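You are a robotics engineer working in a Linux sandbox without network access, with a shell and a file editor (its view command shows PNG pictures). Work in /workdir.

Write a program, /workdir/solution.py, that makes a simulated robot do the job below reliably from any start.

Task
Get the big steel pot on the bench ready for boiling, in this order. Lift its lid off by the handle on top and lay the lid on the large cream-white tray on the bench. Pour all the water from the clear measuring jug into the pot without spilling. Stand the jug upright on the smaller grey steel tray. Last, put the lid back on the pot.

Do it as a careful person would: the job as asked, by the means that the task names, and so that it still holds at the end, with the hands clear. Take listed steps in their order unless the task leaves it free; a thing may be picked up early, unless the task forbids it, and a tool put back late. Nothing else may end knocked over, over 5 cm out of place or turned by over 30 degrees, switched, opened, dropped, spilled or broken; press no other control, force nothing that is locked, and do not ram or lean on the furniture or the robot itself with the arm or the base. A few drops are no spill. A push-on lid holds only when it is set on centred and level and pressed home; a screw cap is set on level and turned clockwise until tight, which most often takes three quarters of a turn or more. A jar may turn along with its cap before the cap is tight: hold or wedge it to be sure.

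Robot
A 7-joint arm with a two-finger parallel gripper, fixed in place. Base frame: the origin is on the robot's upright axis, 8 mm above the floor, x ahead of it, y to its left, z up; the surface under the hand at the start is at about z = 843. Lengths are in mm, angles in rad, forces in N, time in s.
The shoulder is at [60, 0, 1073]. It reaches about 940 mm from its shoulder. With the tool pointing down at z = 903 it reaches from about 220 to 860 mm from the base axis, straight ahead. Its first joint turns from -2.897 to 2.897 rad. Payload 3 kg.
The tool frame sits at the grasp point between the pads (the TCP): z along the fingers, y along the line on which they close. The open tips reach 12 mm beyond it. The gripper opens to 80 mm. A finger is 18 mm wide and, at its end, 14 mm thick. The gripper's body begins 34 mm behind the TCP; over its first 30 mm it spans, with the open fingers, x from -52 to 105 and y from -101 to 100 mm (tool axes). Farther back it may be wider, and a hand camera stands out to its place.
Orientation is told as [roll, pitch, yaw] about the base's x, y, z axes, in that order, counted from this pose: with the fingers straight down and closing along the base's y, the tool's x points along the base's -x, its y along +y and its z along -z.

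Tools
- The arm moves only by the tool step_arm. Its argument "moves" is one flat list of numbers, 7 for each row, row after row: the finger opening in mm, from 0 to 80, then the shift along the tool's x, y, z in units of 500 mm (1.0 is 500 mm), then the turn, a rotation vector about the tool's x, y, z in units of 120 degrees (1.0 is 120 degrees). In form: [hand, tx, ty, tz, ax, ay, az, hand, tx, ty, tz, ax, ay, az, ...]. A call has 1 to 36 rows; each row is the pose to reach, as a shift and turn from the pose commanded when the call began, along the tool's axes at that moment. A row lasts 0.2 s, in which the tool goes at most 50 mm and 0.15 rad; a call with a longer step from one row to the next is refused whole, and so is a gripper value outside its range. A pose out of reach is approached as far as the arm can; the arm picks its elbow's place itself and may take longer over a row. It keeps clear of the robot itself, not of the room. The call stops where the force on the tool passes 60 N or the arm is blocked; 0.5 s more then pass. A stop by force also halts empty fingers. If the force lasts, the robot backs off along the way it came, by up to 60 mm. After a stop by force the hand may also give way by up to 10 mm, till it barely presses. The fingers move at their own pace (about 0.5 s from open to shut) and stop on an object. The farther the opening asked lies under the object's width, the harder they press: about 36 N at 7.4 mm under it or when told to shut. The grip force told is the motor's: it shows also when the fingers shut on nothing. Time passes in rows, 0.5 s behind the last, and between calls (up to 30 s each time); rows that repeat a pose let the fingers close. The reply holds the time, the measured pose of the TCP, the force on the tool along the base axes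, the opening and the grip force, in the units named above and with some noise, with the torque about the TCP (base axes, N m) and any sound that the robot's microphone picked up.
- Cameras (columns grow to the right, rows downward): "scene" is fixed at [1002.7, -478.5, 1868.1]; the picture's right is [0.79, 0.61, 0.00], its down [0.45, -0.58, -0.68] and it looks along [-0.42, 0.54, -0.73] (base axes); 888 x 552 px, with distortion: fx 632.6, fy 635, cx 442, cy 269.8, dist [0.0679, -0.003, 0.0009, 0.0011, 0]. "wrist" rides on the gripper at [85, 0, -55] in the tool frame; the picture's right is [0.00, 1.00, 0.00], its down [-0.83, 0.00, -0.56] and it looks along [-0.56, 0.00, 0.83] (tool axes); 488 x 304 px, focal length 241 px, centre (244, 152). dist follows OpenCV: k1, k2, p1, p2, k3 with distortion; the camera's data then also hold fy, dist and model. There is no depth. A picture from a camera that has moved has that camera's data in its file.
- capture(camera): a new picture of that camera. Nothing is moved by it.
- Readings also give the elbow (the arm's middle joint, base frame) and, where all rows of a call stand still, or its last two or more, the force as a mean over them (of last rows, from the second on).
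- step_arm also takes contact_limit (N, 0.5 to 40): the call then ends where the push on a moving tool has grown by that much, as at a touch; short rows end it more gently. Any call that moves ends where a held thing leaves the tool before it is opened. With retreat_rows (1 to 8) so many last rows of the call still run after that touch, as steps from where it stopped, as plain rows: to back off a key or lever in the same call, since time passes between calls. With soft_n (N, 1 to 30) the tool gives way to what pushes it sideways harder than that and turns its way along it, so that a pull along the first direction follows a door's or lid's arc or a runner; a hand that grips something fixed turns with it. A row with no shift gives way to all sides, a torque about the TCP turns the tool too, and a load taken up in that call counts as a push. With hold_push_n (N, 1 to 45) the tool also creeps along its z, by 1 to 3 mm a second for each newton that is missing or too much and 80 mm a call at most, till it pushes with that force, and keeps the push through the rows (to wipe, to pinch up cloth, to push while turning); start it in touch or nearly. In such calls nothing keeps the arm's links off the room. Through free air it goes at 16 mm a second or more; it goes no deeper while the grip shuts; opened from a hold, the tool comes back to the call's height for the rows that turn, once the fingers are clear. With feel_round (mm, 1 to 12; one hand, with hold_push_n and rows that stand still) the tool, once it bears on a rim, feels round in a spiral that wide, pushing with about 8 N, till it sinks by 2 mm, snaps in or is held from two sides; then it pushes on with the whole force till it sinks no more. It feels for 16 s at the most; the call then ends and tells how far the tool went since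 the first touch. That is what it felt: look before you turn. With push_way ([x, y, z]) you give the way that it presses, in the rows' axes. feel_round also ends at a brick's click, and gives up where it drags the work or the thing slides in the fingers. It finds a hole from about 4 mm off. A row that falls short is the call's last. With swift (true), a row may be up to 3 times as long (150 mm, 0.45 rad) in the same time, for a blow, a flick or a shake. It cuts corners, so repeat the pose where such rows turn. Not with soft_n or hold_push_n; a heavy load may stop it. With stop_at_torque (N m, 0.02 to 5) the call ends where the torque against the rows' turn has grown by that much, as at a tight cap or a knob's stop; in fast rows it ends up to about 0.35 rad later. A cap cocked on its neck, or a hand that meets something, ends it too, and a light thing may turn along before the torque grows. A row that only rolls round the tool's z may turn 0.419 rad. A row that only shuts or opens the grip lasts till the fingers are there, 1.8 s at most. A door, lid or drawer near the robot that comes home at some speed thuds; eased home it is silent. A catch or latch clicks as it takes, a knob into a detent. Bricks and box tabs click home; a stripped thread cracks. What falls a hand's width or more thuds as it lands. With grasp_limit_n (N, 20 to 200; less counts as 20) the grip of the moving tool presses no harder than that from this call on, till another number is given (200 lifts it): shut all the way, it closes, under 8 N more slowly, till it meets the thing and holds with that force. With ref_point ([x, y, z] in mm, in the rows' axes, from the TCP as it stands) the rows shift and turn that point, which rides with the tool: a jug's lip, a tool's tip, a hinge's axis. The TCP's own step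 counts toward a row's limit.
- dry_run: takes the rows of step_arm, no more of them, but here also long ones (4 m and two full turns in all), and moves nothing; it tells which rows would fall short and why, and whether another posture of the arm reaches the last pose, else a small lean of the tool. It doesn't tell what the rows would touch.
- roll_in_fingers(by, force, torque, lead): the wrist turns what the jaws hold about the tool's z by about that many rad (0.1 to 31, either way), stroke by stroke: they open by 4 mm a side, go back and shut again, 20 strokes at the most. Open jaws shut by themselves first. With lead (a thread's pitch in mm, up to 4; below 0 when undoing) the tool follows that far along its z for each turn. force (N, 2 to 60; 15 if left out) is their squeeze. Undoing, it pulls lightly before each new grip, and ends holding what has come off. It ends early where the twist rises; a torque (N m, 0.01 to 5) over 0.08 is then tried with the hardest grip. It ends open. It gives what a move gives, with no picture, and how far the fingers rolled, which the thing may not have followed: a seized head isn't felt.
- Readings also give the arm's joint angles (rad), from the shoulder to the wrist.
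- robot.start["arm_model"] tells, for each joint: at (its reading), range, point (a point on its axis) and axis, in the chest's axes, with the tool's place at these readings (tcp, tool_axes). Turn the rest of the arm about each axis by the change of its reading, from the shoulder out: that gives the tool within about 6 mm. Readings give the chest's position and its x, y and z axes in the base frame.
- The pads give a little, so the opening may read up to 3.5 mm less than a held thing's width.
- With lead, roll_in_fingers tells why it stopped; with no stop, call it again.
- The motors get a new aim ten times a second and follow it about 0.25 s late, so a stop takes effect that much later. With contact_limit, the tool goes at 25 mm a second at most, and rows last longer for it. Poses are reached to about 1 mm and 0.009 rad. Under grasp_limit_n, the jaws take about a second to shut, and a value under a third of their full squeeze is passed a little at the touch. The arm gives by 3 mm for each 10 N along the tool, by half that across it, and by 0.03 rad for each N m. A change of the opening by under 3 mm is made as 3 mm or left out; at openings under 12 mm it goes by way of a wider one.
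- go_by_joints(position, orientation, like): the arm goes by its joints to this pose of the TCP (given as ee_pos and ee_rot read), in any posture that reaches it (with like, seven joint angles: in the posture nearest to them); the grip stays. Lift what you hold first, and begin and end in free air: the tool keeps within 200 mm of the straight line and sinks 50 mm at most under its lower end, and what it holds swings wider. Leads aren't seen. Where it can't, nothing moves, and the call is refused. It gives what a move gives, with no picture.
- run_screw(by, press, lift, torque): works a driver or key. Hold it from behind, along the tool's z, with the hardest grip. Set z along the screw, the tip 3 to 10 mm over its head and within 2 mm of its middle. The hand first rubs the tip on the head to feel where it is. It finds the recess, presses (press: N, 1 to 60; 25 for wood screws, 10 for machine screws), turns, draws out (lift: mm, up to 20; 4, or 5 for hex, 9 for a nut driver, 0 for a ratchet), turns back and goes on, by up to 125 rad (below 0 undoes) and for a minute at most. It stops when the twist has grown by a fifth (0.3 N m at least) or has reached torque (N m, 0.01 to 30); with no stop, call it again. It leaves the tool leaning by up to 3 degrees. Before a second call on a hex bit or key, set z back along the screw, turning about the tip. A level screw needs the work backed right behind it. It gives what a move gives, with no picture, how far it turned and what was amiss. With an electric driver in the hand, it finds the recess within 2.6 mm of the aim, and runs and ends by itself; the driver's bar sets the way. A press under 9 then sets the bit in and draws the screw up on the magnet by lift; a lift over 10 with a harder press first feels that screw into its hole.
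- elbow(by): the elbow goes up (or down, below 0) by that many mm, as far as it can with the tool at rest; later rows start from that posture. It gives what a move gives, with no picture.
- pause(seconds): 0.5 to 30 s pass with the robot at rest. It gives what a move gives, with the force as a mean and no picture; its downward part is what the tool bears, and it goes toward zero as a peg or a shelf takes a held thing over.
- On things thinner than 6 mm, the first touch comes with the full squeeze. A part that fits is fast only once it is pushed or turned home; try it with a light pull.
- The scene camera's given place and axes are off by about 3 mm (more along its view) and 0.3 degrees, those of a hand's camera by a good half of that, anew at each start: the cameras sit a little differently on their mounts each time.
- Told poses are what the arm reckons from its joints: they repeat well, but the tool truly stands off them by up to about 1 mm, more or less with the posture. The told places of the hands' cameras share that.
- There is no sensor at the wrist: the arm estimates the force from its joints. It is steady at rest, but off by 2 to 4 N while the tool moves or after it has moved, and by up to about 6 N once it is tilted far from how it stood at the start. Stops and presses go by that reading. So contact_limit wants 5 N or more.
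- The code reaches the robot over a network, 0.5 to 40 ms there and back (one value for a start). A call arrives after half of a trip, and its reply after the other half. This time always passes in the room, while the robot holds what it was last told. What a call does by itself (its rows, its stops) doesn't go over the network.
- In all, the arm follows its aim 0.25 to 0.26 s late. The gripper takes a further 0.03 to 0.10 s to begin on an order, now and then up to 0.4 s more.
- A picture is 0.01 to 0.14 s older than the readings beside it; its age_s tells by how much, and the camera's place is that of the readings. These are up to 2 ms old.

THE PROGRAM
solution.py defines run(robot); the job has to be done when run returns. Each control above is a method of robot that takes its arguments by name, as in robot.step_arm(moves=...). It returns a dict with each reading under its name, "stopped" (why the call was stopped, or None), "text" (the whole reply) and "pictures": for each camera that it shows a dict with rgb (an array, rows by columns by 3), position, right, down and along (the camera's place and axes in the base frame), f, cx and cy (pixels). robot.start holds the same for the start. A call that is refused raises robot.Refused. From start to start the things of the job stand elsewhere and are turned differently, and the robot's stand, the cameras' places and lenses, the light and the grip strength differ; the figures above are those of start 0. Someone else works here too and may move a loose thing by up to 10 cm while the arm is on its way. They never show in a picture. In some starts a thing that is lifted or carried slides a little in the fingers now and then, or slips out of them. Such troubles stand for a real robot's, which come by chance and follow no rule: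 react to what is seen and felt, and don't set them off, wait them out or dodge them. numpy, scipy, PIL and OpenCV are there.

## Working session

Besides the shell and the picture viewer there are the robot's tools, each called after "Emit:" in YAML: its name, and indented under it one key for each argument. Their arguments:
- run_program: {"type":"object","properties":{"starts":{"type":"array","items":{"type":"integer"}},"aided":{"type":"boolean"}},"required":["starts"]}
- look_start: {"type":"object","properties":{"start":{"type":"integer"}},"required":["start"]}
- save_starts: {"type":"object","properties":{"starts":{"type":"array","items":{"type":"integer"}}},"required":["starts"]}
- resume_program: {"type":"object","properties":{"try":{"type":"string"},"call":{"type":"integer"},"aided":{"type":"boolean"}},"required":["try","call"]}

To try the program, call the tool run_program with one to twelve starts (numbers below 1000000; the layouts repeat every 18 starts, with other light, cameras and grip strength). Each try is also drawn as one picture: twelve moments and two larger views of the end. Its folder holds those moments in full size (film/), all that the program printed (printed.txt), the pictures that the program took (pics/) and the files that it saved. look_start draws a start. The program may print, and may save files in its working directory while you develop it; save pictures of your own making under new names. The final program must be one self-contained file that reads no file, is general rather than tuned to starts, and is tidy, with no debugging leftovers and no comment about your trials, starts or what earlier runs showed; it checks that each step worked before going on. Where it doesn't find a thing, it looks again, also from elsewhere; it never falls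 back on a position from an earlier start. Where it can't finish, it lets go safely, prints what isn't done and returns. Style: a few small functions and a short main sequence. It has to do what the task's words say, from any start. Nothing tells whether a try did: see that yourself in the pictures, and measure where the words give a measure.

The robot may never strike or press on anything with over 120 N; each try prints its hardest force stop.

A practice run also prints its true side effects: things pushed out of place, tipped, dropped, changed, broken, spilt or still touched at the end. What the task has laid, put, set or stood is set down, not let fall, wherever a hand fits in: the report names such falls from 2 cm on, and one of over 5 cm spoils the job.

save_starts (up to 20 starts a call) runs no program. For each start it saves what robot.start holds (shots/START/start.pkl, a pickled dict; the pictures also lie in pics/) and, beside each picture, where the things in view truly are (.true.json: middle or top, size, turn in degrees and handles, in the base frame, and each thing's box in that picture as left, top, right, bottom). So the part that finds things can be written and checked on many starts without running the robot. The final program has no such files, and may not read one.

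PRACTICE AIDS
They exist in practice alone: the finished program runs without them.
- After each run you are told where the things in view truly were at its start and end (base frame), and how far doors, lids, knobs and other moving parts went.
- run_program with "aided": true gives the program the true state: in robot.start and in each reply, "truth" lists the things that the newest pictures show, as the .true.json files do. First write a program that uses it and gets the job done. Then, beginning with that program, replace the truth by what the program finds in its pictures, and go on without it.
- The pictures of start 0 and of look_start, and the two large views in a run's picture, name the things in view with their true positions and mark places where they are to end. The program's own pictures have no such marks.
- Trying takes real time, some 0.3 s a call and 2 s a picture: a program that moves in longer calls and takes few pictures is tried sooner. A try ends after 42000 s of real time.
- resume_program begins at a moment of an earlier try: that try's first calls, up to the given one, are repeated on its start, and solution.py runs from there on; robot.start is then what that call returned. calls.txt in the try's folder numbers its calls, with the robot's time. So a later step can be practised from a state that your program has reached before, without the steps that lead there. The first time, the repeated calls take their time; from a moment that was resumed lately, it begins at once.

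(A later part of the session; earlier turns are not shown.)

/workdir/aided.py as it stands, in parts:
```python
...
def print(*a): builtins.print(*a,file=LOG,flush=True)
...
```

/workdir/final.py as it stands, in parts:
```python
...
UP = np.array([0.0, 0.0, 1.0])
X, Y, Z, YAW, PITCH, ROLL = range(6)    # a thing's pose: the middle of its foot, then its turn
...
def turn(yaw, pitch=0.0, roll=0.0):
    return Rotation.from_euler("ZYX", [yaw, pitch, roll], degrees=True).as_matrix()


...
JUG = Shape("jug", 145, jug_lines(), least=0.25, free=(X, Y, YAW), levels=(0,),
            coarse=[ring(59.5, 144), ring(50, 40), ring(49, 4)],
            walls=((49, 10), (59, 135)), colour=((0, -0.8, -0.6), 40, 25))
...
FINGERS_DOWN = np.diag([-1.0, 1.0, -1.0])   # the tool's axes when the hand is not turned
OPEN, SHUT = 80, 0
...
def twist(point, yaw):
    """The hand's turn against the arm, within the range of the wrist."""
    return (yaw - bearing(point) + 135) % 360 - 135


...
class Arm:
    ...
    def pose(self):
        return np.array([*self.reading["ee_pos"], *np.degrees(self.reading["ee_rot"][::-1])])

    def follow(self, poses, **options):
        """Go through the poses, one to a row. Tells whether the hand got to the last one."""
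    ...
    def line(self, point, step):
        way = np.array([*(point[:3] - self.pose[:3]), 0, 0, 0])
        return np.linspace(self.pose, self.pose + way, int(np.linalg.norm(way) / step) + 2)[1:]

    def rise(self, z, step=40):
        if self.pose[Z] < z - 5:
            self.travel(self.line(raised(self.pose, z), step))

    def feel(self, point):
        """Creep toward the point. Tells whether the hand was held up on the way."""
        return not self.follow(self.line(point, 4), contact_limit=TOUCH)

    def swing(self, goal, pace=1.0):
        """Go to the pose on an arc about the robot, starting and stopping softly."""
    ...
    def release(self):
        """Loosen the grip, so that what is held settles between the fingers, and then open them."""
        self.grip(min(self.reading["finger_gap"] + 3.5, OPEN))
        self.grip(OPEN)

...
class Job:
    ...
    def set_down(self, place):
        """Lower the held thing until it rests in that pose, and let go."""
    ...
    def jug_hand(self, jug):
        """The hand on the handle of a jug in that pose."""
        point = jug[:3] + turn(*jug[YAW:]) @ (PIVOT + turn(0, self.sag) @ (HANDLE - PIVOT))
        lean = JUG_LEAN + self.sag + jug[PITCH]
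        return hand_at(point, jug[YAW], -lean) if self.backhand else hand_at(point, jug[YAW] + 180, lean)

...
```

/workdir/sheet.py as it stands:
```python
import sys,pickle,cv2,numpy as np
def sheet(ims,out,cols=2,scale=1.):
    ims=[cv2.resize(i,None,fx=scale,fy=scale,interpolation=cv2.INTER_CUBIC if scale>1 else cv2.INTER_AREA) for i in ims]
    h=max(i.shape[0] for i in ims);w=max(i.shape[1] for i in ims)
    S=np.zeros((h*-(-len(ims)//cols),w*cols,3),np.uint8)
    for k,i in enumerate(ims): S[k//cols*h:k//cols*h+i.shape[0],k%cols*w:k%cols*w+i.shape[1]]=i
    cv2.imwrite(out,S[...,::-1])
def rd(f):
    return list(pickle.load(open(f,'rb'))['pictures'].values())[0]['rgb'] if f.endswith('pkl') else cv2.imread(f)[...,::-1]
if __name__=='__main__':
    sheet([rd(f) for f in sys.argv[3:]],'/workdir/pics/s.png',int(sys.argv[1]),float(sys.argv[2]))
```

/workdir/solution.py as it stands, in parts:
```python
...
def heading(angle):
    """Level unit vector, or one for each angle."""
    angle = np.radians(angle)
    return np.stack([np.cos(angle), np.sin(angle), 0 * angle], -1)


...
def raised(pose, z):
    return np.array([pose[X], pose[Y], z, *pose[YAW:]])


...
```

Emit:
run_program:
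  starts: [301,308,311,312,313,314,315,316,317,318,319,320]
  aided: true

```text
start 301: the program ran to its end; ended at 250 s after 114 calls; force stops 0; side effects: none; picture: runs/021_start301/film.png
truly, at the start (base frame, mm): stock pot lid middle [471.0, 531.0, 1071.0], turned -38.0 degrees; customer tray middle [144.0, 554.0, 860.0], turned 151.0 degrees; measuring jug middle [449.0, 210.0, 922.0], turned -4.0 degrees; stock pot middle [559.0, 462.0, 946.0], turned 52.0 degrees; greasy tray middle [737.0, 61.0, 865.0], turned 153.0 degrees
truly, at the end (base frame, mm): stock pot lid middle [558.0, 462.0, 1064.0], turned -44.0 degrees; customer tray middle [144.0, 554.0, 860.0], turned 151.0 degrees; measuring jug middle [724.0, 66.0, 926.0], turned 170.0 degrees; stock pot middle [557.0, 461.0, 946.0], turned 52.0 degrees; greasy tray middle [737.0, 61.0, 865.0], turned 153.0 degrees
truly, parts that move: film wrapper power switch turns from 0 (shut) to 90 (open) degrees: 0 at the start, 0 to 0 on the way, 0 at the end; packing bench drawer one slides from 0 (shut) to 288 (open) mm: 0 at the start, 0 to 0 on the way, 0 at the end; packing bench drawer two slides from 0 (shut) to 288 (open) mm: 0 at the start, 0 to 0 on the way, 0 at the end; utensil steriliser door turns from 0 (shut) to 105 (open) degrees: 0 at the start, 0 to 0 on the way, 0 at the end
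Done.
time 249.8 wall 559

start 308: the program ran to its end; ended at 253 s after 115 calls; force stops 0; side effects: none; picture: runs/021_start308/film.png
truly, at the start (base frame, mm): stock pot lid middle [544.0, 397.0, 1065.0], turned -44.0 degrees; customer tray middle [161.0, 412.0, 853.0], turned 149.0 degrees; measuring jug middle [512.0, 51.0, 916.0], turned 43.0 degrees; stock pot middle [599.0, 360.0, 939.0], turned 49.0 degrees; greasy tray middle [759.0, -142.0, 858.0], turned -121.0 degrees
truly, at the end (base frame, mm): stock pot lid middle [598.0, 359.0, 1058.0], turned -49.0 degrees; customer tray middle [161.0, 412.0, 853.0], turned 149.0 degrees; measuring jug middle [750.0, -135.0, 920.0], turned 154.0 degrees; stock pot middle [599.0, 360.0, 939.0], turned 49.0 degrees; greasy tray middle [759.0, -142.0, 858.0], turned -121.0 degrees
truly, parts that move: film wrapper power switch turns from 0 (shut) to 90 (open) degrees: 0 at the start, 0 to 0 on the way, 0 at the end; packing bench drawer one slides from 0 (shut) to 288 (open) mm: 0 at the start, 0 to 0 on the way, 0 at the end; packing bench drawer two slides from 0 (shut) to 288 (open) mm: 0 at the start, 0 to 0 on the way, 0 at the end; utensil steriliser door turns from 0 (shut) to 105 (open) degrees: 0 at the start, 0 to 0 on the way, 0 at the end
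Done.
time 253.1 wall 568

start 311: the program ran to its end; ended at 251 s after 116 calls; force stops 0; side effects: none; picture: runs/021_start311/film.png
truly, at the start (base frame, mm): stock pot lid middle [570.0, 321.0, 1076.0], turned -49.0 degrees; customer tray middle [236.0, 429.0, 865.0], turned 41.0 degrees; measuring jug middle [344.0, 109.0, 927.0], turned 118.0 degrees; stock pot middle [558.0, 228.0, 951.0], turned 119.0 degrees; greasy tray middle [784.0, -136.0, 870.0], turned -64.0 degrees
truly, at the end (base frame, mm): stock pot lid middle [560.0, 228.0, 1069.0], turned -56.0 degrees; customer tray middle [237.0, 427.0, 865.0], turned 41.0 degrees; measuring jug middle [773.0, -134.0, 931.0], turned 170.0 degrees; stock pot middle [559.0, 228.0, 951.0], turned 119.0 degrees; greasy tray middle [785.0, -136.0, 870.0], turned -64.0 degrees
truly, parts that move: film wrapper power switch turns from 0 (shut) to 90 (open) degrees: 0 at the start, 0 to 0 on the way, 0 at the end; packing bench drawer one slides from 0 (shut) to 288 (open) mm: 0 at the start, 0 to 0 on the way, 0 at the end; packing bench drawer two slides from 0 (shut) to 288 (open) mm: 0 at the start, 0 to 0 on the way, 0 at the end; utensil steriliser door turns from 0 (shut) to 105 (open) degrees: 0 at the start, 0 to 0 on the way, 0 at the end
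Done.
time 250.7 wall 574

start 312: the program ran to its end; ended at 241 s after 111 calls; force stops 0; side effects: none; picture: runs/021_start312/film.png
truly, at the start (base frame, mm): stock pot lid middle [470.0, 423.0, 1077.0], turned -39.0 degrees; customer tray middle [99.0, 444.0, 869.0], turned 51.0 degrees; measuring jug middle [329.0, 168.0, 932.0], turned 43.0 degrees; stock pot middle [473.0, 416.0, 955.0], turned 130.0 degrees; greasy tray middle [652.0, -59.0, 874.0], turned 110.0 degrees
truly, at the end (base frame, mm): stock pot lid middle [473.0, 416.0, 1074.0], turned -41.0 degrees; customer tray middle [99.0, 444.0, 869.0], turned 51.0 degrees; measuring jug middle [640.0, -53.0, 936.0], turned 160.0 degrees; stock pot middle [473.0, 416.0, 955.0], turned 130.0 degrees; greasy tray middle [652.0, -59.0, 874.0], turned 110.0 degrees
truly, parts that move: film wrapper power switch turns from 0 (shut) to 90 (open) degrees: 0 at the start, 0 to 0 on the way, 0 at the end; packing bench drawer one slides from 0 (shut) to 288 (open) mm: 0 at the start, 0 to 0 on the way, 0 at the end; packing bench drawer two slides from 0 (shut) to 288 (open) mm: 0 at the start, 0 to 0 on the way, 0 at the end
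Done.
time 240.6 wall 562

start 313: the program ran to its end; ended at 252 s after 122 calls; force stops 0; side effects: spilled 294 ml or g; kitchen jug was dropped, not set down; something was spilt; picture: runs/021_start313/film.png
truly, at the start (base frame, mm): stock pot lid middle [531.0, 376.0, 1067.0], turned -50.0 degrees; customer tray middle [235.0, 422.0, 855.0], turned 32.0 degrees; measuring jug middle [347.0, 155.0, 918.0], turned -171.0 degrees; stock pot middle [630.0, 319.0, 941.0], turned 28.0 degrees; greasy tray middle [745.0, -211.0, 860.0], turned -86.0 degrees; label roll middle [765.0, 468.0, 1474.0], turned -54.0 degrees
truly, at the end (base frame, mm): stock pot lid middle [236.0, 423.0, 888.0], turned 29.0 degrees; customer tray middle [235.0, 422.0, 855.0], turned 32.0 degrees; measuring jug middle [461.0, -151.0, 68.0], turned -120.0 degrees; stock pot middle [630.0, 319.0, 941.0], turned 28.0 degrees; greasy tray middle [745.0, -211.0, 860.0], turned -86.0 degrees
truly, parts that move: film wrapper power switch turns from 0 (shut) to 90 (open) degrees: 0 at the start, 0 to 0 on the way, 0 at the end; packing bench drawer one slides from 0 (shut) to 288 (open) mm: 0 at the start, 0 to 0 on the way, 0 at the end
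Setback: stopped in row 29: the held thing left the tool; the commanded pose is now the measured one
Setback: the jug was not found
Not done: pour the water into the pot; stand the jug on the steel tray; put the lid back on the pot
time 252.2 wall 1469

start 314: the program ran to its end; ended at 260 s after 116 calls; force stops 0; side effects: none; picture: runs/021_start314/film.png
truly, at the start (base frame, mm): stock pot lid middle [493.0, 434.0, 1073.0], turned -42.0 degrees; customer tray middle [122.0, 471.0, 862.0], turned 48.0 degrees; measuring jug middle [413.0, 71.0, 924.0], turned -42.0 degrees; stock pot middle [495.0, 351.0, 948.0], turned -70.0 degrees; greasy tray middle [729.0, -61.0, 867.0], turned 11.0 degrees
truly, at the end (base frame, mm): stock pot lid middle [494.0, 351.0, 1066.0], turned -48.0 degrees; customer tray middle [122.0, 471.0, 862.0], turned 48.0 degrees; measuring jug middle [718.0, -58.0, 928.0], turned 175.0 degrees; stock pot middle [495.0, 351.0, 948.0], turned -70.0 degrees; greasy tray middle [729.0, -61.0, 867.0], turned 11.0 degrees
truly, parts that move: film wrapper power switch turns from 0 (shut) to 90 (open) degrees: 0 at the start, 0 to 0 on the way, 0 at the end; packing bench drawer one slides from 0 (shut) to 288 (open) mm: 0 at the start, 0 to 0 on the way, 0 at the end; packing bench drawer two slides from 0 (shut) to 288 (open) mm: 0 at the start, 0 to 0 on the way, 0 at the end; utensil steriliser door turns from 0 (shut) to 105 (open) degrees: 0 at the start, 0 to 0 on the way, 0 at the end
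Done.
time 259.9 wall 571

start 315: the program ran to its end; ended at 300 s after 136 calls; force stops 0; side effects: none; picture: runs/021_start315/film.png
truly, at the start (base frame, mm): stock pot lid middle [573.0, 321.0, 1077.0], turned -51.0 degrees; customer tray middle [292.0, 367.0, 866.0], turned 25.0 degrees; measuring jug middle [444.0, 44.0, 928.0], turned 56.0 degrees; stock pot middle [644.0, 232.0, 952.0], turned 39.0 degrees; greasy tray middle [823.0, -303.0, 871.0], turned -36.0 degrees; empty food tray middle [658.0, 594.0, 1469.0], turned -51.0 degrees
truly, at the end (base frame, mm): stock pot lid middle [645.0, 233.0, 1070.0], turned -61.0 degrees; customer tray middle [291.0, 368.0, 866.0], turned 25.0 degrees; measuring jug middle [817.0, -296.0, 932.0], turned 144.0 degrees; stock pot middle [644.0, 232.0, 952.0], turned 39.0 degrees; greasy tray middle [824.0, -303.0, 871.0], turned -36.0 degrees
truly, parts that move: film wrapper power switch turns from 0 (shut) to 90 (open) degrees: 0 at the start, 0 to 0 on the way, 0 at the end; packing bench drawer one slides from 0 (shut) to 288 (open) mm: 0 at the start, 0 to 0 on the way, 0 at the end; utensil steriliser door turns from 0 (shut) to 105 (open) degrees: -0 at the start, -0 to -0 on the way, -0 at the end; packing bench drawer two slides from 0 (shut) to 288 (open) mm: 0 at the start, 0 to 0 on the way, 0 at the end; packing bench drawer three slides from 0 (shut) to 288 (open) mm: 0 at the start, 0 to 0 on the way, 0 at the end
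Setback: stopped in row 9: the held thing left the tool; the commanded pose is now the measured one
Done.
time 299.6 wall 651

start 316: the program ran to its end; ended at 241 s after 112 calls; force stops 0; side effects: none; picture: runs/021_start316/film.png
truly, at the start (base frame, mm): stock pot lid middle [567.0, 419.0, 1068.0], turned -50.0 degrees; customer tray middle [271.0, 497.0, 856.0], turned -125.0 degrees; measuring jug middle [449.0, 113.0, 919.0], turned -116.0 degrees; stock pot middle [603.0, 376.0, 942.0], turned 40.0 degrees; greasy tray middle [735.0, -161.0, 861.0], turned 160.0 degrees
truly, at the end (base frame, mm): stock pot lid middle [603.0, 376.0, 1061.0], turned -51.0 degrees; customer tray middle [272.0, 496.0, 856.0], turned -125.0 degrees; measuring jug middle [726.0, -158.0, 923.0], turned 166.0 degrees; stock pot middle [603.0, 376.0, 942.0], turned 40.0 degrees; greasy tray middle [735.0, -161.0, 861.0], turned 160.0 degrees
truly, parts that move: film wrapper power switch turns from 0 (shut) to 90 (open) degrees: 0 at the start, 0 to 0 on the way, 0 at the end; packing bench drawer one slides from 0 (shut) to 288 (open) mm: 0 at the start, 0 to 0 on the way, 0 at the end; packing bench drawer two slides from 0 (shut) to 288 (open) mm: 0 at the start, 0 to 0 on the way, 0 at the end; utensil steriliser door turns from 0 (shut) to 105 (open) degrees: 0 at the start, 0 to 0 on the way, 0 at the end
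Done.
time 240.8 wall 547

start 317: the program ran to its end; ended at 248 s after 117 calls; force stops 0; side effects: none; picture: runs/021_start317/film.png
truly, at the start (base frame, mm): stock pot lid middle [576.0, 415.0, 1072.0], turned -49.0 degrees; customer tray middle [230.0, 479.0, 861.0], turned 56.0 degrees; measuring jug middle [412.0, 143.0, 923.0], turned 130.0 degrees; stock pot middle [654.0, 395.0, 947.0], turned -153.0 degrees; greasy tray middle [797.0, -53.0, 866.0], turned -149.0 degrees
truly, at the end (base frame, mm): stock pot lid middle [654.0, 396.0, 1065.0], turned -54.0 degrees; customer tray middle [230.0, 479.0, 861.0], turned 56.0 degrees; measuring jug middle [785.0, -51.0, 927.0], turned 176.0 degrees; stock pot middle [654.0, 395.0, 947.0], turned -153.0 degrees; greasy tray middle [797.0, -53.0, 866.0], turned -149.0 degrees
truly, parts that move: film wrapper power switch turns from 0 (shut) to 90 (open) degrees: 0 at the start, 0 to 0 on the way, 0 at the end; packing bench drawer one slides from 0 (shut) to 288 (open) mm: 0 at the start, 0 to 0 on the way, 0 at the end; packing bench drawer two slides from 0 (shut) to 288 (open) mm: 0 at the start, 0 to 0 on the way, 0 at the end; utensil steriliser door turns from 0 (shut) to 105 (open) degrees: 0 at the start, 0 to 0 on the way, 0 at the end
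Done.
time 247.7 wall 525

start 318: the program ran to its end; ended at 253 s after 117 calls; force stops 0; side effects: none; picture: runs/021_start318/film.png
truly, at the start (base frame, mm): stock pot lid middle [581.0, 413.0, 1080.0], turned -43.0 degrees; customer tray middle [233.0, 419.0, 868.0], turned -42.0 degrees; measuring jug middle [515.0, 82.0, 931.0], turned 63.0 degrees; stock pot middle [666.0, 397.0, 954.0], turned -37.0 degrees; greasy tray middle [758.0, -127.0, 873.0], turned -119.0 degrees
truly, at the end (base frame, mm): stock pot lid middle [667.0, 398.0, 1073.0], turned -48.0 degrees; customer tray middle [233.0, 419.0, 868.0], turned -42.0 degrees; measuring jug middle [747.0, -121.0, 935.0], turned 154.0 degrees; stock pot middle [666.0, 397.0, 954.0], turned -37.0 degrees; greasy tray middle [758.0, -127.0, 873.0], turned -119.0 degrees
truly, parts that move: film wrapper power switch turns from 0 (shut) to 90 (open) degrees: 0 at the start, 0 to 0 on the way, 0 at the end; packing bench drawer one slides from 0 (shut) to 288 (open) mm: 0 at the start, 0 to 0 on the way, 0 at the end; packing bench drawer two slides from 0 (shut) to 288 (open) mm: 0 at the start, 0 to 0 on the way, 0 at the end; utensil steriliser door turns from 0 (shut) to 105 (open) degrees: 0 at the start, 0 to 0 on the way, 0 at the end
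Done.
time 252.8 wall 551

start 319: the program ran to its end; ended at 250 s after 114 calls; force stops 0; side effects: none; picture: runs/021_start319/film.png
truly, at the start (base frame, mm): stock pot lid middle [471.0, 531.0, 1071.0], turned -38.0 degrees; customer tray middle [144.0, 554.0, 860.0], turned 151.0 degrees; measuring jug middle [449.0, 210.0, 922.0], turned -4.0 degrees; stock pot middle [559.0, 462.0, 946.0], turned 52.0 degrees; greasy tray middle [737.0, 61.0, 865.0], turned 153.0 degrees
truly, at the end (base frame, mm): stock pot lid middle [558.0, 463.0, 1064.0], turned -48.0 degrees; customer tray middle [144.0, 554.0, 860.0], turned 151.0 degrees; measuring jug middle [726.0, 63.0, 926.0], turned 170.0 degrees; stock pot middle [559.0, 462.0, 946.0], turned 52.0 degrees; greasy tray middle [737.0, 61.0, 865.0], turned 153.0 degrees
truly, parts that move: film wrapper power switch turns from 0 (shut) to 90 (open) degrees: 0 at the start, 0 to 0 on the way, 0 at the end; packing bench drawer one slides from 0 (shut) to 288 (open) mm: 0 at the start, 0 to 0 on the way, 0 at the end; packing bench drawer two slides from 0 (shut) to 288 (open) mm: 0 at the start, 0 to 0 on the way, 0 at the end; utensil steriliser door turns from 0 (shut) to 105 (open) degrees: 0 at the start, 0 to 0 on the way, 0 at the end
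Done.
time 250.2 wall 571

start 320: the program ran to its end; ended at 254 s after 115 calls; force stops 0; side effects: none; picture: runs/021_start320/film.png
truly, at the start (base frame, mm): stock pot lid middle [534.0, 455.0, 1070.0], turned -40.0 degrees; customer tray middle [243.0, 517.0, 858.0], turned 50.0 degrees; measuring jug middle [587.0, 73.0, 921.0], turned 43.0 degrees; stock pot middle [506.0, 363.0, 944.0], turned -46.0 degrees; greasy tray middle [781.0, -42.0, 863.0], turned -49.0 degrees
truly, at the end (base frame, mm): stock pot lid middle [508.0, 364.0, 1063.0], turned -45.0 degrees; customer tray middle [243.0, 517.0, 858.0], turned 50.0 degrees; measuring jug middle [771.0, -36.0, 925.0], turned 161.0 degrees; stock pot middle [506.0, 363.0, 944.0], turned -46.0 degrees; greasy tray middle [782.0, -43.0, 863.0], turned -49.0 degrees
truly, parts that move: film wrapper power switch turns from 0 (shut) to 90 (open) degrees: 0 at the start, 0 to 0 on the way, 0 at the end; packing bench drawer one slides from 0 (shut) to 288 (open) mm: 0 at the start, 0 to 0 on the way, 0 at the end; packing bench drawer two slides from 0 (shut) to 288 (open) mm: 0 at the start, 0 to 0 on the way, 0 at the end; utensil steriliser door turns from 0 (shut) to 105 (open) degrees: 0 at the start, 0 to 0 on the way, 0 at the end
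Done.
time 253.7 wall 549
```

```bash
cd /workdir; sed -E 's/ w[0-9]+//; s/ +/ /g' runs/021_start313/log.txt | grep -B10 -A3 "held thing left" | cut -c1-200; ls runs/021_start313/pics | grep png | sed -n 26,30p; ls runs/021_start313/film | tr '\n' ' '
```

```text
 c52 step t122.9 [511.1, 348.3, 1138.0] [ 0. -8.2 -12.9] F [2.1, 0.7, 0.0] gap 80.1 q [ 0.5 -0. 0.2 1.9 -0.1 1.1 1. ] 
FIND pot 2 views [630.3 320.4 846.6 0. 0. 0. ] 0.73 c53 pic22 err 1.4 1.1 truetilt 0.0
FIND pot 1 views [630.6 323.6 846.6 0. 0. 0. ] 0.75 c54 pic23 err 4.7 1.1 truetilt 0.0
 c55 step t126.5 [315.6, 168.6, 1144.3] [ 0.3 11.9 -14.1] F [0.1, 0.7, -1.2] gap 80.1 q [ 0.6 -0.7 -0.1 2.5 0.1 1.5 0.8] 
 c57 step t130.7 [345.6, 113.8, 1144.0] [ 0.3 12. 69.7] F [-0.2, 1.3, -0.6] gap 80.1 q [ 0.9 -0.7 -0.3 2.5 -0.3 1.6 -0.5] 
FIND jug 2 views [362.2 157.6 846.6 189.7 0. 0. ] 0.50 c58 pic25 err 1.5 1.1 truetilt 0.0
 c59 step t134.7 [296.6, 146.1, 1092.5] [ -0.1 -12.1 9.6] F [1.2, 0.1, 0.1] gap 80.1 q [ 0.6 -1.1 0. 2.9 -0.1 1.1 0.5] 
FIND jug 1 views [360.7 157.3 846.6 188.3 0. 0. ] 0.56 c60 pic26 err 0.2 1.1 truetilt 0.0
 c61 step t141.2 [296.7, 146.6, 982.2] [ -0.2 -12. 9.7] F [0.5, 0.4, -0.2] gap 80.1 q [ 1.4 -1.4 -1. 3. -1.2 1.4 1.2] 
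 c62 step t142.6 [296.7, 146.6, 982.2] [ -0.2 -12. 9.7] F [0.7, -0.7, -0.3] gap 21.8 q [ 1.4 -1.4 -1. 3. -1.2 1.4 1.2] 
 c63 step t148.7 [296.4, 146.1, 1165.0] [ -0.1 -11.9 9.7] F [1.1, 0.3, 0.1] gap 0.0 q [ 1.6 -1.3 -0.5 2.6 -0.7 1.7 1.2] stopped in row 29: the held thing left the tool; the commanded pose is thud
 c64 step t149.6 [296.3, 146.1, 1165.0] [ -0.1 -11.9 9.7] F [1.4, 0.5, -0.2] gap 0.0 q [ 1.6 -1.3 -0.5 2.6 -0.7 1.7 1.2] 
RELEASE {'measuring jug': 9, 'stock pot lid': 0}
 c65 step t150.7 [296.3, 146.1, 1165.0] [ -0.1 -11.9 9.7] F [1.3, 0.4, -0.2] gap 4.0 q [ 1.6 -1.3 -0.5 2.6 -0.7 1.7 1.2] thud
069_wrist.png
072_wrist.png
074_wrist.png
087_wrist.png
089_wrist.png
00_0s.png 01_35s.png 02_59s.png 03_74s.png 04_88s.png 05_109s.png 06_124s.png 07_149s.png 08_178s.png 09_200s.png 10_229s.png 11_252s.png 
```

```bash
cd /workdir; cp final.py solution.py; cat >> solution.py <<'E'

np.set_printoptions(precision=1, suppress=True, linewidth=200)
def run(robot):
    arm = Arm(robot); arm.opening = SHUT
    def show():
        r = arm.reading
        t = [t for t in r.get('truth', []) if t['name'] == 'measuring jug']
        if t:
            t = t[0]; rel = (np.array(t['centre']) - arm.pose[:3]) @ turn(arm.pose[YAW])
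            print(r['time'], arm.pose[Z], r['contact_force'][2], r['finger_gap'], r['gripper_force'], rel, t['tilt'])
    show()
    for k in range(9):
        ok = arm.follow(arm.line(arm.pose[:3] + 25 * UP, 6.5)); show()
        if not ok: break
E
python3 sheet.py 2 0.8 runs/021_start313/film/07_149s.png runs/021_start313/pics/074_wrist.png
```

```text
(no output)
```

Emit:
resume_program:
  try: "021_start313"
  call: 62
  aided: true

```text
start 313: the program ran to its end; ended at 152 s after 7 calls; force stops 0; side effects: kitchen jug tipped; spilled 294 ml or g; kitchen jug was dropped, not set down; something was spilt; picture: runs/022_start313/film.png
truly, at the start (base frame, mm): stock pot lid middle [531.0, 376.0, 1067.0], turned -50.0 degrees; customer tray middle [235.0, 422.0, 855.0], turned 32.0 degrees; measuring jug middle [347.0, 155.0, 918.0], turned -171.0 degrees; stock pot middle [630.0, 319.0, 941.0], turned 28.0 degrees; greasy tray middle [745.0, -211.0, 860.0], turned -86.0 degrees; label roll middle [765.0, 468.0, 1474.0], turned -54.0 degrees
truly, at the end (base frame, mm): stock pot lid middle [236.0, 423.0, 888.0], turned 29.0 degrees; customer tray middle [235.0, 422.0, 855.0], turned 32.0 degrees; measuring jug middle [180.0, 142.0, 901.0], turned -15.0 degrees; stock pot middle [630.0, 319.0, 941.0], turned 28.0 degrees; greasy tray middle [745.0, -211.0, 860.0], turned -86.0 degrees
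truly, parts that move: film wrapper power switch turns from 0 (shut) to 90 (open) degrees: 0 at the start, 0 to 0 on the way, 0 at the end; packing bench drawer one slides from 0 (shut) to 288 (open) mm: 0 at the start, 0 to 0 on the way, 0 at the end
142.6 982.1 -0.3 21.8 68.2 [ 52.8  -0.3 -64.1] 0
143.9 1007.3 -4.8 21.8 68.2 [ 53.3   0.1 -64.3] 0
145.2 1032.9 -5.1 21.8 67.4 [ 53.    0.2 -64.9] 0
146.7 1057.9 -5.4 21.8 68.1 [ 53.5  -0.1 -64.9] 0
148.1 1082.4 -4.7 21.8 68.3 [ 53.6   0.1 -64.4] 0
149.5 1107.9 -4.7 21.8 67.8 [ 53.7  -0.  -64.9] 0
150.9 1132.6 -4.1 21.8 67.7 [ 53.2  -0.8 -64.6] 0
152.2 1157.5 1.6 0.0 51.9 [-116.7    7.9 -256.5] 130
```

View /workdir/pics/s.png

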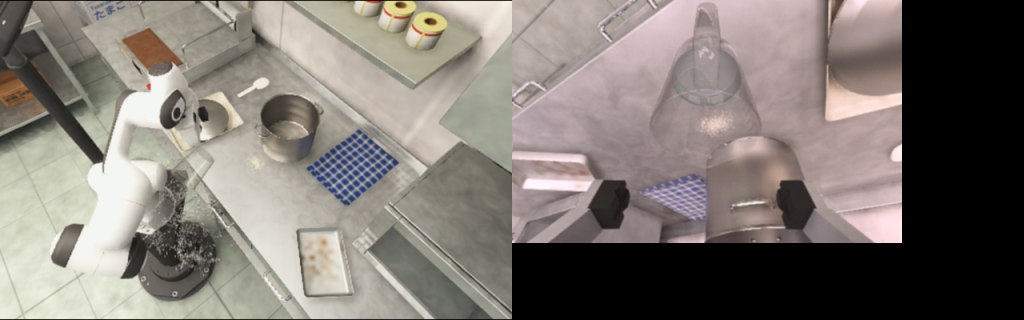

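```bash
cd /workdir; python3 - <<'E'
s=open('solution.py').read()
s=s[:s.index('    for k in range(9):')].replace("rel, t['tilt'])","rel, t['tilt'], np.round(r['joint angles'], 2).tolist())")+'''    arm.follow(arm.line(arm.pose[:3] + 140 * UP, 6.5)); show()
    for k in range(10):
        ok = arm.follow(arm.line(arm.pose[:3] + 5 * UP, 6.5)); show()
        if not ok or arm.reading['finger_gap'] < 5: break
'''
open('solution.py','w').write(s)
E
```

```text
(no output)
```

Emit:
resume_program:
  try: "021_start313"
  call: 62
  aided: true

```text
start 313: the program ran to its end; ended at 155 s after 11 calls; force stops 0; side effects: kitchen jug is still touched; picture: runs/023_start313/film.png
truly, at the start (base frame, mm): stock pot lid middle [531.0, 376.0, 1067.0], turned -50.0 degrees; customer tray middle [235.0, 422.0, 855.0], turned 32.0 degrees; measuring jug middle [347.0, 155.0, 918.0], turned -171.0 degrees; stock pot middle [630.0, 319.0, 941.0], turned 28.0 degrees; greasy tray middle [745.0, -211.0, 860.0], turned -86.0 degrees; label roll middle [765.0, 468.0, 1474.0], turned -54.0 degrees
truly, at the end (base frame, mm): stock pot lid middle [236.0, 423.0, 888.0], turned 29.0 degrees; customer tray middle [235.0, 422.0, 855.0], turned 32.0 degrees; measuring jug middle [348.0, 155.0, 1108.0], turned -170.0 degrees; stock pot middle [630.0, 319.0, 941.0], turned 28.0 degrees; greasy tray middle [745.0, -211.0, 860.0], turned -86.0 degrees
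truly, parts that move: packing bench drawer one slides from 0 (shut) to 288 (open) mm: 0 at the start, 0 to 0 on the way, 0 at the end
142.6 982.1 -0.3 21.8 68.2 [ 52.8  -0.3 -64.1] 0 [1.44, -1.4, -0.97, 3.03, -1.16, 1.39, 1.22]
147.5 1122.4 -5.7 21.8 68.1 [ 53.1  -0.1 -64.4] 0 [1.59, -1.39, -0.61, 2.75, -0.8, 1.64, 1.18]
148.2 1128.2 -5.9 21.8 68.3 [ 53.6  -0.1 -64.2] 0 [1.59, -1.39, -0.6, 2.74, -0.79, 1.65, 1.17]
149.0 1132.3 -5.9 21.8 68.4 [ 53.9  -0.4 -64.3] 0 [1.59, -1.38, -0.59, 2.72, -0.78, 1.65, 1.17]
149.7 1137.9 -5.5 21.8 67.7 [ 53.8  -0.2 -64.9] 0 [1.59, -1.37, -0.58, 2.71, -0.78, 1.66, 1.16]
150.4 1142.9 -5.2 21.8 68.0 [ 53.6  -0.2 -64.9] 0 [1.59, -1.37, -0.57, 2.7, -0.77, 1.66, 1.16]
151.2 1147.5 -4.8 21.8 68.0 [ 53.3  -0.1 -64.5] 0 [1.61, -1.37, -0.57, 2.68, -0.76, 1.68, 1.17]
151.9 1152.2 -5.0 21.8 67.8 [ 53.5  -0.4 -64.2] 0 [1.61, -1.36, -0.56, 2.67, -0.76, 1.68, 1.16]
152.6 1157.8 -4.5 21.8 68.2 [ 53.2  -0.2 -64.8] 0 [1.61, -1.35, -0.55, 2.66, -0.75, 1.69, 1.16]
153.4 1162.5 -4.4 21.8 68.5 [ 53.4  -0.3 -64.5] 0 [1.61, -1.35, -0.55, 2.65, -0.74, 1.7, 1.16]
154.1 1167.7 -5.2 21.8 67.9 [ 53.3  -0.1 -64.7] 0 [1.61, -1.34, -0.54, 2.63, -0.73, 1.7, 1.15]
154.8 1173.0 -5.7 21.8 67.3 [ 53.2  -0.  -65. ] 0 [1.61, -1.33, -0.53, 2.62, -0.72, 1.71, 1.15]
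```

```bash
cd /workdir; python3 - <<'E'
s=open('solution.py').read()
s=s[:s.index('    arm.follow(arm.line(arm.pose[:3] + 140')].replace(", np.round(r['joint angles'], 2).tolist())",", r['stopped'])")+'''    arm.follow(arm.line(arm.pose[:3] + 100 * UP, 6.5)); show()
    for k in range(6):
        ok = arm.follow(arm.line(arm.pose[:3] + 38 * heading(-30), 6.5)); show()
        if not ok or arm.reading['finger_gap'] < 5: break
    else:
        arm.follow(arm.line(arm.pose[:3] + 126 * UP, 6.5)); show()
'''
open('solution.py','w').write(s)
E
```

```text
(no output)
```

Emit:
resume_program:
  try: "021_start313"
  call: 62
  aided: true

```text
start 313: the program ran to its end; ended at 162 s after 8 calls; force stops 0; side effects: kitchen jug is still touched; picture: runs/024_start313/film.png
truly, at the start (base frame, mm): stock pot lid middle [531.0, 376.0, 1067.0], turned -50.0 degrees; customer tray middle [235.0, 422.0, 855.0], turned 32.0 degrees; measuring jug middle [347.0, 155.0, 918.0], turned -171.0 degrees; stock pot middle [630.0, 319.0, 941.0], turned 28.0 degrees; greasy tray middle [745.0, -211.0, 860.0], turned -86.0 degrees; label roll middle [765.0, 468.0, 1474.0], turned -54.0 degrees
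truly, at the end (base frame, mm): stock pot lid middle [236.0, 423.0, 888.0], turned 29.0 degrees; customer tray middle [235.0, 422.0, 855.0], turned 32.0 degrees; measuring jug middle [544.0, 40.0, 1141.0], turned -170.0 degrees; stock pot middle [630.0, 319.0, 941.0], turned 28.0 degrees; greasy tray middle [745.0, -211.0, 860.0], turned -86.0 degrees
truly, parts that move: packing bench drawer one slides from 0 (shut) to 288 (open) mm: 0 at the start, 0 to 0 on the way, 0 at the end
142.6 982.1 -0.3 21.8 68.2 [ 52.8  -0.3 -64.1] 0 None
146.3 1082.5 -5.5 21.8 68.2 [ 50.2  -0.6 -67.5] 3 None
148.0 1082.5 -4.3 21.8 67.4 [ 50.4  -0.6 -67.5] 3 None
149.9 1082.9 -4.5 21.8 68.1 [ 49.9  -0.5 -67.9] 3 None
151.6 1082.0 -2.9 21.8 68.3 [ 50.6  -0.6 -68. ] 3 None
153.5 1082.7 -3.8 21.8 67.8 [ 50.5  -0.9 -67.7] 3 None
155.3 1082.4 -4.7 21.8 67.7 [ 49.6  -1.1 -67.4] 3 None
157.0 1082.2 -4.3 21.8 67.9 [ 50.2  -0.9 -67.2] 3 None
161.5 1208.2 -5.0 21.8 67.4 [ 50.4  -0.8 -67.2] 3 None
```

```bash
cd /workdir; python3 - <<'E'
s=open('solution.py').read()
s=s[:s.index('    arm.follow(arm.line(arm.pose[:3] + 100')]+'''    for z, step in [(1208, 7.5), (1100, 6.5), (1208, 6.5), (1100, 10), (1208, 10)]:
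        ok = arm.follow(arm.line(raised(arm.pose, z), step)); show()
        if not ok or arm.reading['finger_gap'] < 5: break
'''
open('solution.py','w').write(s)
E
```

```text
(no output)
```

Emit:
resume_program:
  try: "021_start313"
  call: 62
  aided: true

```text
start 313: the program ran to its end; ended at 144 s after 1 calls; force stops 0; side effects: kitchen jug tipped; spilled 284 ml or g; something was spilt; picture: runs/025_start313/film.png
truly, at the start (base frame, mm): stock pot lid middle [531.0, 376.0, 1067.0], turned -50.0 degrees; customer tray middle [235.0, 422.0, 855.0], turned 32.0 degrees; measuring jug middle [347.0, 155.0, 918.0], turned -171.0 degrees; stock pot middle [630.0, 319.0, 941.0], turned 28.0 degrees; greasy tray middle [745.0, -211.0, 860.0], turned -86.0 degrees; label roll middle [765.0, 468.0, 1474.0], turned -54.0 degrees
truly, at the end (base frame, mm): stock pot lid middle [236.0, 423.0, 888.0], turned 29.0 degrees; customer tray middle [235.0, 422.0, 855.0], turned 32.0 degrees; measuring jug middle [327.0, 154.0, 935.0], turned -172.0 degrees; stock pot middle [630.0, 319.0, 941.0], turned 28.0 degrees; greasy tray middle [745.0, -211.0, 860.0], turned -86.0 degrees; packing bench drawer one middle [461.0, 93.0, 717.0], slid to 0.0 (shut 0.0, open 288.0)
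truly, parts that move: packing bench drawer one slides from 0 (shut) to 288 (open) mm: 0 at the start, 0 to 0 on the way, 0 at the end
142.6 982.1 -0.3 21.8 68.2 [ 52.8  -0.3 -64.1] 0 None
144.5 1037.9 -0.3 0.0 51.8 [  27.5    1.  -102.9] 12 stopped in row 8: the held thing left the tool; the commanded pose is now the measured one
```

```bash
cd /workdir; cat > griptest.py <<'E'

import os
np.set_printoptions(precision=0, suppress=True, linewidth=200)
def run(robot):
    global HANDLE
    name, force, dx, dz = VARIANTS[os.urandom(1)[0] % len(VARIANTS)]
    HANDLE = HANDLE + [dx, 0, dz]
    job = Job(robot); arm = job.arm
    t = [t for t in robot.start['truth'] if t['name'] == 'measuring jug'][0]
    jug = np.array([*np.array(t['centre']) - 14 * heading(t['yaw']) - 72 * UP, t['yaw'], 0, 0])
    job.backhand = not -100 < twist(jug[:3] + turn(jug[YAW]) @ HANDLE, jug[YAW] + 180) < 135
    hand = job.jug_hand(jug)
    arm.swing(raised(hand, hand[Z] + 200)); arm.swing(raised(hand, hand[Z] + 40)); arm.feel(hand)
    arm.opening = SHUT; arm.follow([arm.pose] * 3, **({'grasp_limit_n': force} if force else {}))
    out, last, t0 = [], None, arm.reading['time']
    grip = arm.reading['gripper_force']
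    for k in range(12):
        ok = arm.follow(arm.line(raised(arm.pose, hand[Z] + (180 if k % 2 else 80)), 8))
        t = [t for t in arm.reading.get('truth', []) if t['name'] == 'measuring jug']
        if not ok or arm.reading['finger_gap'] < 5:
            out.append(f"LOST at {arm.reading['time'] - t0:.0f}s, {arm.pose[Z] - hand[Z]:.0f}mm"); break
        if t:
            rel = ((np.array(t[0]['centre']) - arm.pose[:3]) @ turn(jug[YAW]))[[0, 2]]
            if last is None or np.linalg.norm(rel - last) > 1.8:
                out.append(f"{arm.reading['time'] - t0:.0f}s {rel} {t[0]['tilt']}"); last = rel
    print(name, 'B' if job.backhand else 'F', grip, '|', '; '.join(out))
E
cat final.py griptest.py > solution.py; echo "VARIANTS=[('asis',0,0,0),('f36',36,0,0),('deep',0,0.5,-4)]" >> solution.py
```

```text
(no output)
```

Emit:
run_program:
  starts: [313,313,313,313,313,313,313,313,313,313]
  aided: true

```text
start 313: the program ran to its end; ended at 48 s after 16 calls; force stops 0; side effects: kitchen jug is still touched; picture: runs/026_start313/film.png
truly, at the start (base frame, mm): stock pot lid middle [531.0, 376.0, 1067.0], turned -50.0 degrees; customer tray middle [235.0, 422.0, 855.0], turned 32.0 degrees; measuring jug middle [347.0, 155.0, 918.0], turned -171.0 degrees; stock pot middle [630.0, 319.0, 941.0], turned 28.0 degrees; greasy tray middle [745.0, -211.0, 860.0], turned -86.0 degrees; label roll middle [765.0, 468.0, 1474.0], turned -54.0 degrees
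truly, at the end (base frame, mm): stock pot lid middle [531.0, 376.0, 1067.0], turned -50.0 degrees; customer tray middle [235.0, 422.0, 855.0], turned 32.0 degrees; measuring jug middle [346.0, 155.0, 1096.0], turned -171.0 degrees; stock pot middle [630.0, 319.0, 941.0], turned 28.0 degrees; greasy tray middle [745.0, -211.0, 860.0], turned -86.0 degrees
truly, parts that move: packing bench drawer one slides from 0 (shut) to 288 (open) mm: 0 at the start, 0 to 0 on the way, 0 at the end
f36 F 35.7 | 2s [-52. -67.] 1
```

```bash
cd /workdir; cat > griptest.py <<'E'

np.set_printoptions(precision=0, suppress=True, linewidth=200)
def run(robot):
    global HANDLE
    H0 = HANDLE
    job = Job(robot); arm = job.arm
    def true():
        for cam in (None, 'wrist', 'scene'):
            r = arm.reading if cam is None else robot.capture(camera=cam)
            t = [t for t in r.get('truth', []) if t['name'] == 'measuring jug']
            if t: return t[0]
    res = []
    for n, (name, force, dx, dz) in enumerate(VARIANTS):
        HANDLE = H0 + [dx, 0, dz]
        t = true()
        if t is None or t['tilt'] > 5: res.append('TIPPED'); break
        jug = np.array([*np.array(t['centre']) - 14 * heading(t['yaw']) - 72 * UP, t['yaw'], 0, 0])
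        job.backhand = not -100 < twist(jug[:3] + turn(jug[YAW]) @ HANDLE, jug[YAW] + 180) < 135
        hand = job.jug_hand(jug)
        if n == 0: arm.swing(raised(hand, hand[Z] + 200))
        arm.swing(raised(hand, hand[Z] + 30)); arm.feel(hand)
        arm.opening = SHUT; arm.follow([arm.pose] * 3, grasp_limit_n=force or 200)
        rel = lambda t: ((np.array(t['centre']) - arm.pose[:3]) @ turn(jug[YAW]))[[0, 2]]
        r0 = rel(true()); grip = arm.reading['gripper_force']
        ok = arm.follow(arm.line(raised(arm.pose, hand[Z] + 226), 6.5))
        if not ok or arm.reading['finger_gap'] < 5:
            res.append(f"{name}{grip:.0f} LOST@{arm.pose[Z] - hand[Z]:.0f}")
            t = true()
            if t is None or t['tilt'] > 5: break
        else:
            t = true(); d = rel(t) - r0
            res.append(f"{name}{grip:.0f}" + (f" {d}/{t['tilt']}" if np.linalg.norm(d) > 2 else ''))
            job.sag = t['tilt']; job.held = JUG; job.set_down(jug); job.sag = 0
        arm.grip(OPEN); arm.rise(hand[Z] + 40)
    print('B' if job.backhand else 'F', '; '.join(res))
E
cat final.py griptest.py > solution.py; echo "VARIANTS=[('f',36,0,0)]*5+[('deep',0,0.5,-4)]*5+[('asis',0,0,0)]*5" >> solution.py
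```

```text
(no output)
```

Emit:
run_program:
  starts: [313,301,202,206]
  aided: true

```text
start 313: the program crashed; ended at 73 s after 28 calls; force stops 0; side effects: kitchen jug is still touched; picture: runs/027_start313/film.png
truly, at the start (base frame, mm): stock pot lid middle [531.0, 376.0, 1067.0], turned -50.0 degrees; customer tray middle [235.0, 422.0, 855.0], turned 32.0 degrees; measuring jug middle [347.0, 155.0, 918.0], turned -171.0 degrees; stock pot middle [630.0, 319.0, 941.0], turned 28.0 degrees; greasy tray middle [745.0, -211.0, 860.0], turned -86.0 degrees; label roll middle [765.0, 468.0, 1474.0], turned -54.0 degrees
truly, at the end (base frame, mm): stock pot lid middle [531.0, 376.0, 1067.0], turned -50.0 degrees; customer tray middle [235.0, 422.0, 855.0], turned 32.0 degrees; measuring jug middle [350.0, 156.0, 938.0], turned -171.0 degrees; stock pot middle [630.0, 319.0, 941.0], turned 28.0 degrees; greasy tray middle [745.0, -211.0, 860.0], turned -86.0 degrees; packing bench drawer one middle [461.0, 93.0, 717.0], slid to 0.0 (shut 0.0, open 288.0)
truly, parts that move: packing bench drawer one slides from 0 (shut) to 288 (open) mm: 0 at the start, 0 to 0 on the way, 0 at the end
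Traceback (most recent call last):
  File "solution.py", line 788, in run
    job.sag = t['tilt']; job.held = JUG; job.set_down(jug); job.sag = 0
                                         ~~~~~~~~~~~~^^^^^
  File "solution.py", line 587, in set_down
    arm.swing(raised(hand, hand[Z] + 42), 0.6)
    ~~~~~~~~~^^^^^^^^^^^^^^^^^^^^^^^^^^^^^^^^^
  File "solution.py", line 382, in swing
    self.travel([from_polar(*a + (b - a) * part) for part in (call + t * t * (3 - 2 * t)) / calls])
    ~~~~~~~~~~~^^^^^^^^^^^^^^^^^^^^^^^^^^^^^^^^^^^^^^^^^^^^^^^^^^^^^^^^^^^^^^^^^^^^^^^^^^^^^^^^^^^^
  File "solution.py", line 359, in travel
    raise Setback(self.reading["stopped"] or "the hand fell short of its aim")
<run_path>.Setback: the hand fell short of its aim

start 301: the program crashed; ended at 182 s after 81 calls; force stops 0; side effects: kitchen jug is still touched; picture: runs/027_start301/film.png
truly, at the start (base frame, mm): stock pot lid middle [471.0, 531.0, 1071.0], turned -38.0 degrees; customer tray middle [144.0, 554.0, 860.0], turned 151.0 degrees; measuring jug middle [449.0, 210.0, 922.0], turned -4.0 degrees; stock pot middle [559.0, 462.0, 946.0], turned 52.0 degrees; greasy tray middle [737.0, 61.0, 865.0], turned 153.0 degrees
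truly, at the end (base frame, mm): stock pot lid middle [471.0, 531.0, 1071.0], turned -38.0 degrees; customer tray middle [144.0, 554.0, 860.0], turned 151.0 degrees; measuring jug middle [442.0, 213.0, 922.0], turned -4.0 degrees; stock pot middle [559.0, 462.0, 946.0], turned 52.0 degrees; greasy tray middle [737.0, 61.0, 865.0], turned 153.0 degrees; packing bench drawer one middle [461.0, 239.0, 722.0], slid to 0.0 (shut 0.0, open 288.0); packing bench drawer two middle [747.0, 15.0, 722.0], slid to 0.0 (shut 0.0, open 288.0)
truly, parts that move: packing bench drawer one slides from 0 (shut) to 288 (open) mm: 0 at the start, 0 to 0 on the way, 0 at the end; packing bench drawer two slides from 0 (shut) to 288 (open) mm: 0 at the start, 0 to 0 on the way, 0 at the end
Traceback (most recent call last):
  File "solution.py", line 788, in run
    job.sag = t['tilt']; job.held = JUG; job.set_down(jug); job.sag = 0
                                         ~~~~~~~~~~~~^^^^^
  File "solution.py", line 598, in set_down
    raise Setback(f"the {self.held.name} did not come to rest at the right height")
<run_path>.Setback: the jug did not come to rest at the right height

start 202: the program ran to its end; ended at 153 s after 65 calls; force stops 0; side effects: kitchen jug tipped; spilled 311 ml or g; something was spilt; picture: runs/027_start202/film.png
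truly, at the start (base frame, mm): stock pot lid middle [505.0, 411.0, 1081.0], turned -39.0 degrees; customer tray middle [128.0, 422.0, 869.0], turned 51.0 degrees; measuring jug middle [470.0, 112.0, 932.0], turned -122.0 degrees; stock pot middle [547.0, 381.0, 955.0], turned 148.0 degrees; greasy tray middle [719.0, -24.0, 874.0], turned -80.0 degrees
truly, at the end (base frame, mm): stock pot lid middle [505.0, 411.0, 1081.0], turned -39.0 degrees; customer tray middle [128.0, 422.0, 869.0], turned 51.0 degrees; measuring jug middle [406.0, 42.0, 933.0], turned -16.0 degrees; stock pot middle [547.0, 381.0, 955.0], turned 148.0 degrees; greasy tray middle [719.0, -24.0, 874.0], turned -80.0 degrees; packing bench drawer one middle [490.0, 120.0, 731.0], slid to 0.0 (shut 0.0, open 288.0)
truly, parts that move: packing bench drawer one slides from 0 (shut) to 288 (open) mm: 0 at the start, 0 to 0 on the way, 0 at the end
F f34 [ 2. -3.]/3; f34; f33 [ 3. -3.]/3; f35; f34; deep66; deep66 LOST@73

start 206: the program ran to its end; ended at 342 s after 151 calls; force stops 0; side effects: none; picture: runs/027_start206/film.png
truly, at the start (base frame, mm): stock pot lid middle [493.0, 434.0, 1073.0], turned -42.0 degrees; customer tray middle [122.0, 471.0, 862.0], turned 48.0 degrees; measuring jug middle [413.0, 71.0, 924.0], turned -42.0 degrees; stock pot middle [495.0, 351.0, 948.0], turned -70.0 degrees; greasy tray middle [729.0, -61.0, 867.0], turned 11.0 degrees
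truly, at the end (base frame, mm): stock pot lid middle [493.0, 434.0, 1073.0], turned -42.0 degrees; customer tray middle [122.0, 471.0, 862.0], turned 48.0 degrees; measuring jug middle [402.0, 94.0, 924.0], turned -38.0 degrees; stock pot middle [495.0, 351.0, 948.0], turned -70.0 degrees; greasy tray middle [729.0, -61.0, 867.0], turned 11.0 degrees; packing bench drawer one middle [461.0, 143.0, 724.0], slid to 0.0 (shut 0.0, open 288.0); packing bench drawer two middle [730.0, -101.0, 724.0], slid to 0.0 (shut 0.0, open 288.0)
truly, parts that move: packing bench drawer one slides from 0 (shut) to 288 (open) mm: 0 at the start, 0 to 0 on the way, 0 at the end; packing bench drawer two slides from 0 (shut) to 288 (open) mm: 0 at the start, 0 to 0 on the way, 0 at the end
F f33 [ 2. -2.]/2; f34; f33; f33; f34; deep64; deep64; deep64; deep64; deep64; asis64; asis64; asis64; asis63 [ 4. -4.]/4; asis64
```

```bash
cd /workdir; python3 - <<'E'
s=open('griptest.py').read()
a=s.index("        ok = arm.follow(arm.line(raised(arm.pose, hand[Z] + 226)")
s=s[:a]+'''        out, lost = f"{name}{grip:.0f}:", False
        for k in range(8):
            z0, z1 = arm.pose[Z], hand[Z] + (70 if k % 2 else 250)
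            u = np.linspace(0, 1, 14)[1:]
            arm.follow([raised(hand, z0 + (z1 - z0) * x) for x in u * u * (3 - 2 * u)])
            if arm.reading['finger_gap'] < 15:
                out += f" LOST{k}@{arm.pose[Z] - hand[Z]:.0f}"; lost = True; break
            t = true(); d = rel(t) - r0
            if np.linalg.norm(d) > 2.2: out += f" {t['tilt']}"; r0 = rel(t)
            if t['tilt'] > 10: break
        print(out, end='; ')
        if lost: return
        arm.follow(arm.line(raised(hand, hand[Z] + 45), 15)); arm.feel(hand[:3] - 20 * UP)
        for _ in range(4):
            if arm.pose[Z] > hand[Z] + 6: arm.follow([arm.pose] * 8, hold_push_n=10, push_way=[float(v) for v in -UP @ turn(*arm.pose[YAW:]) @ FINGERS_DOWN])
        arm.release(); arm.rise(hand[Z] + 40)
    print('B' if job.backhand else 'F', res)
'''
open('griptest.py','w').write(s)
E
cat final.py griptest.py > solution.py; echo "VARIANTS=[('f',36,0,0)]*9+[('asis',0,0,0)]*7" >> solution.py; tail -12 runs/027_start301/calls.txt | tr '\n' ';'
```

```text
70 156.6 s step_arm;71 157.3 s step_arm;72 158.1 s step_arm;73 160.2 s step_arm;74 161.8 s step_arm;75 169.3 s step_arm;76 172.2 s step_arm;77 174.7 s step_arm;78 176.0 s step_arm;79 178.5 s step_arm;80 179.4 s step_arm;81 181.8 s step_arm;
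```

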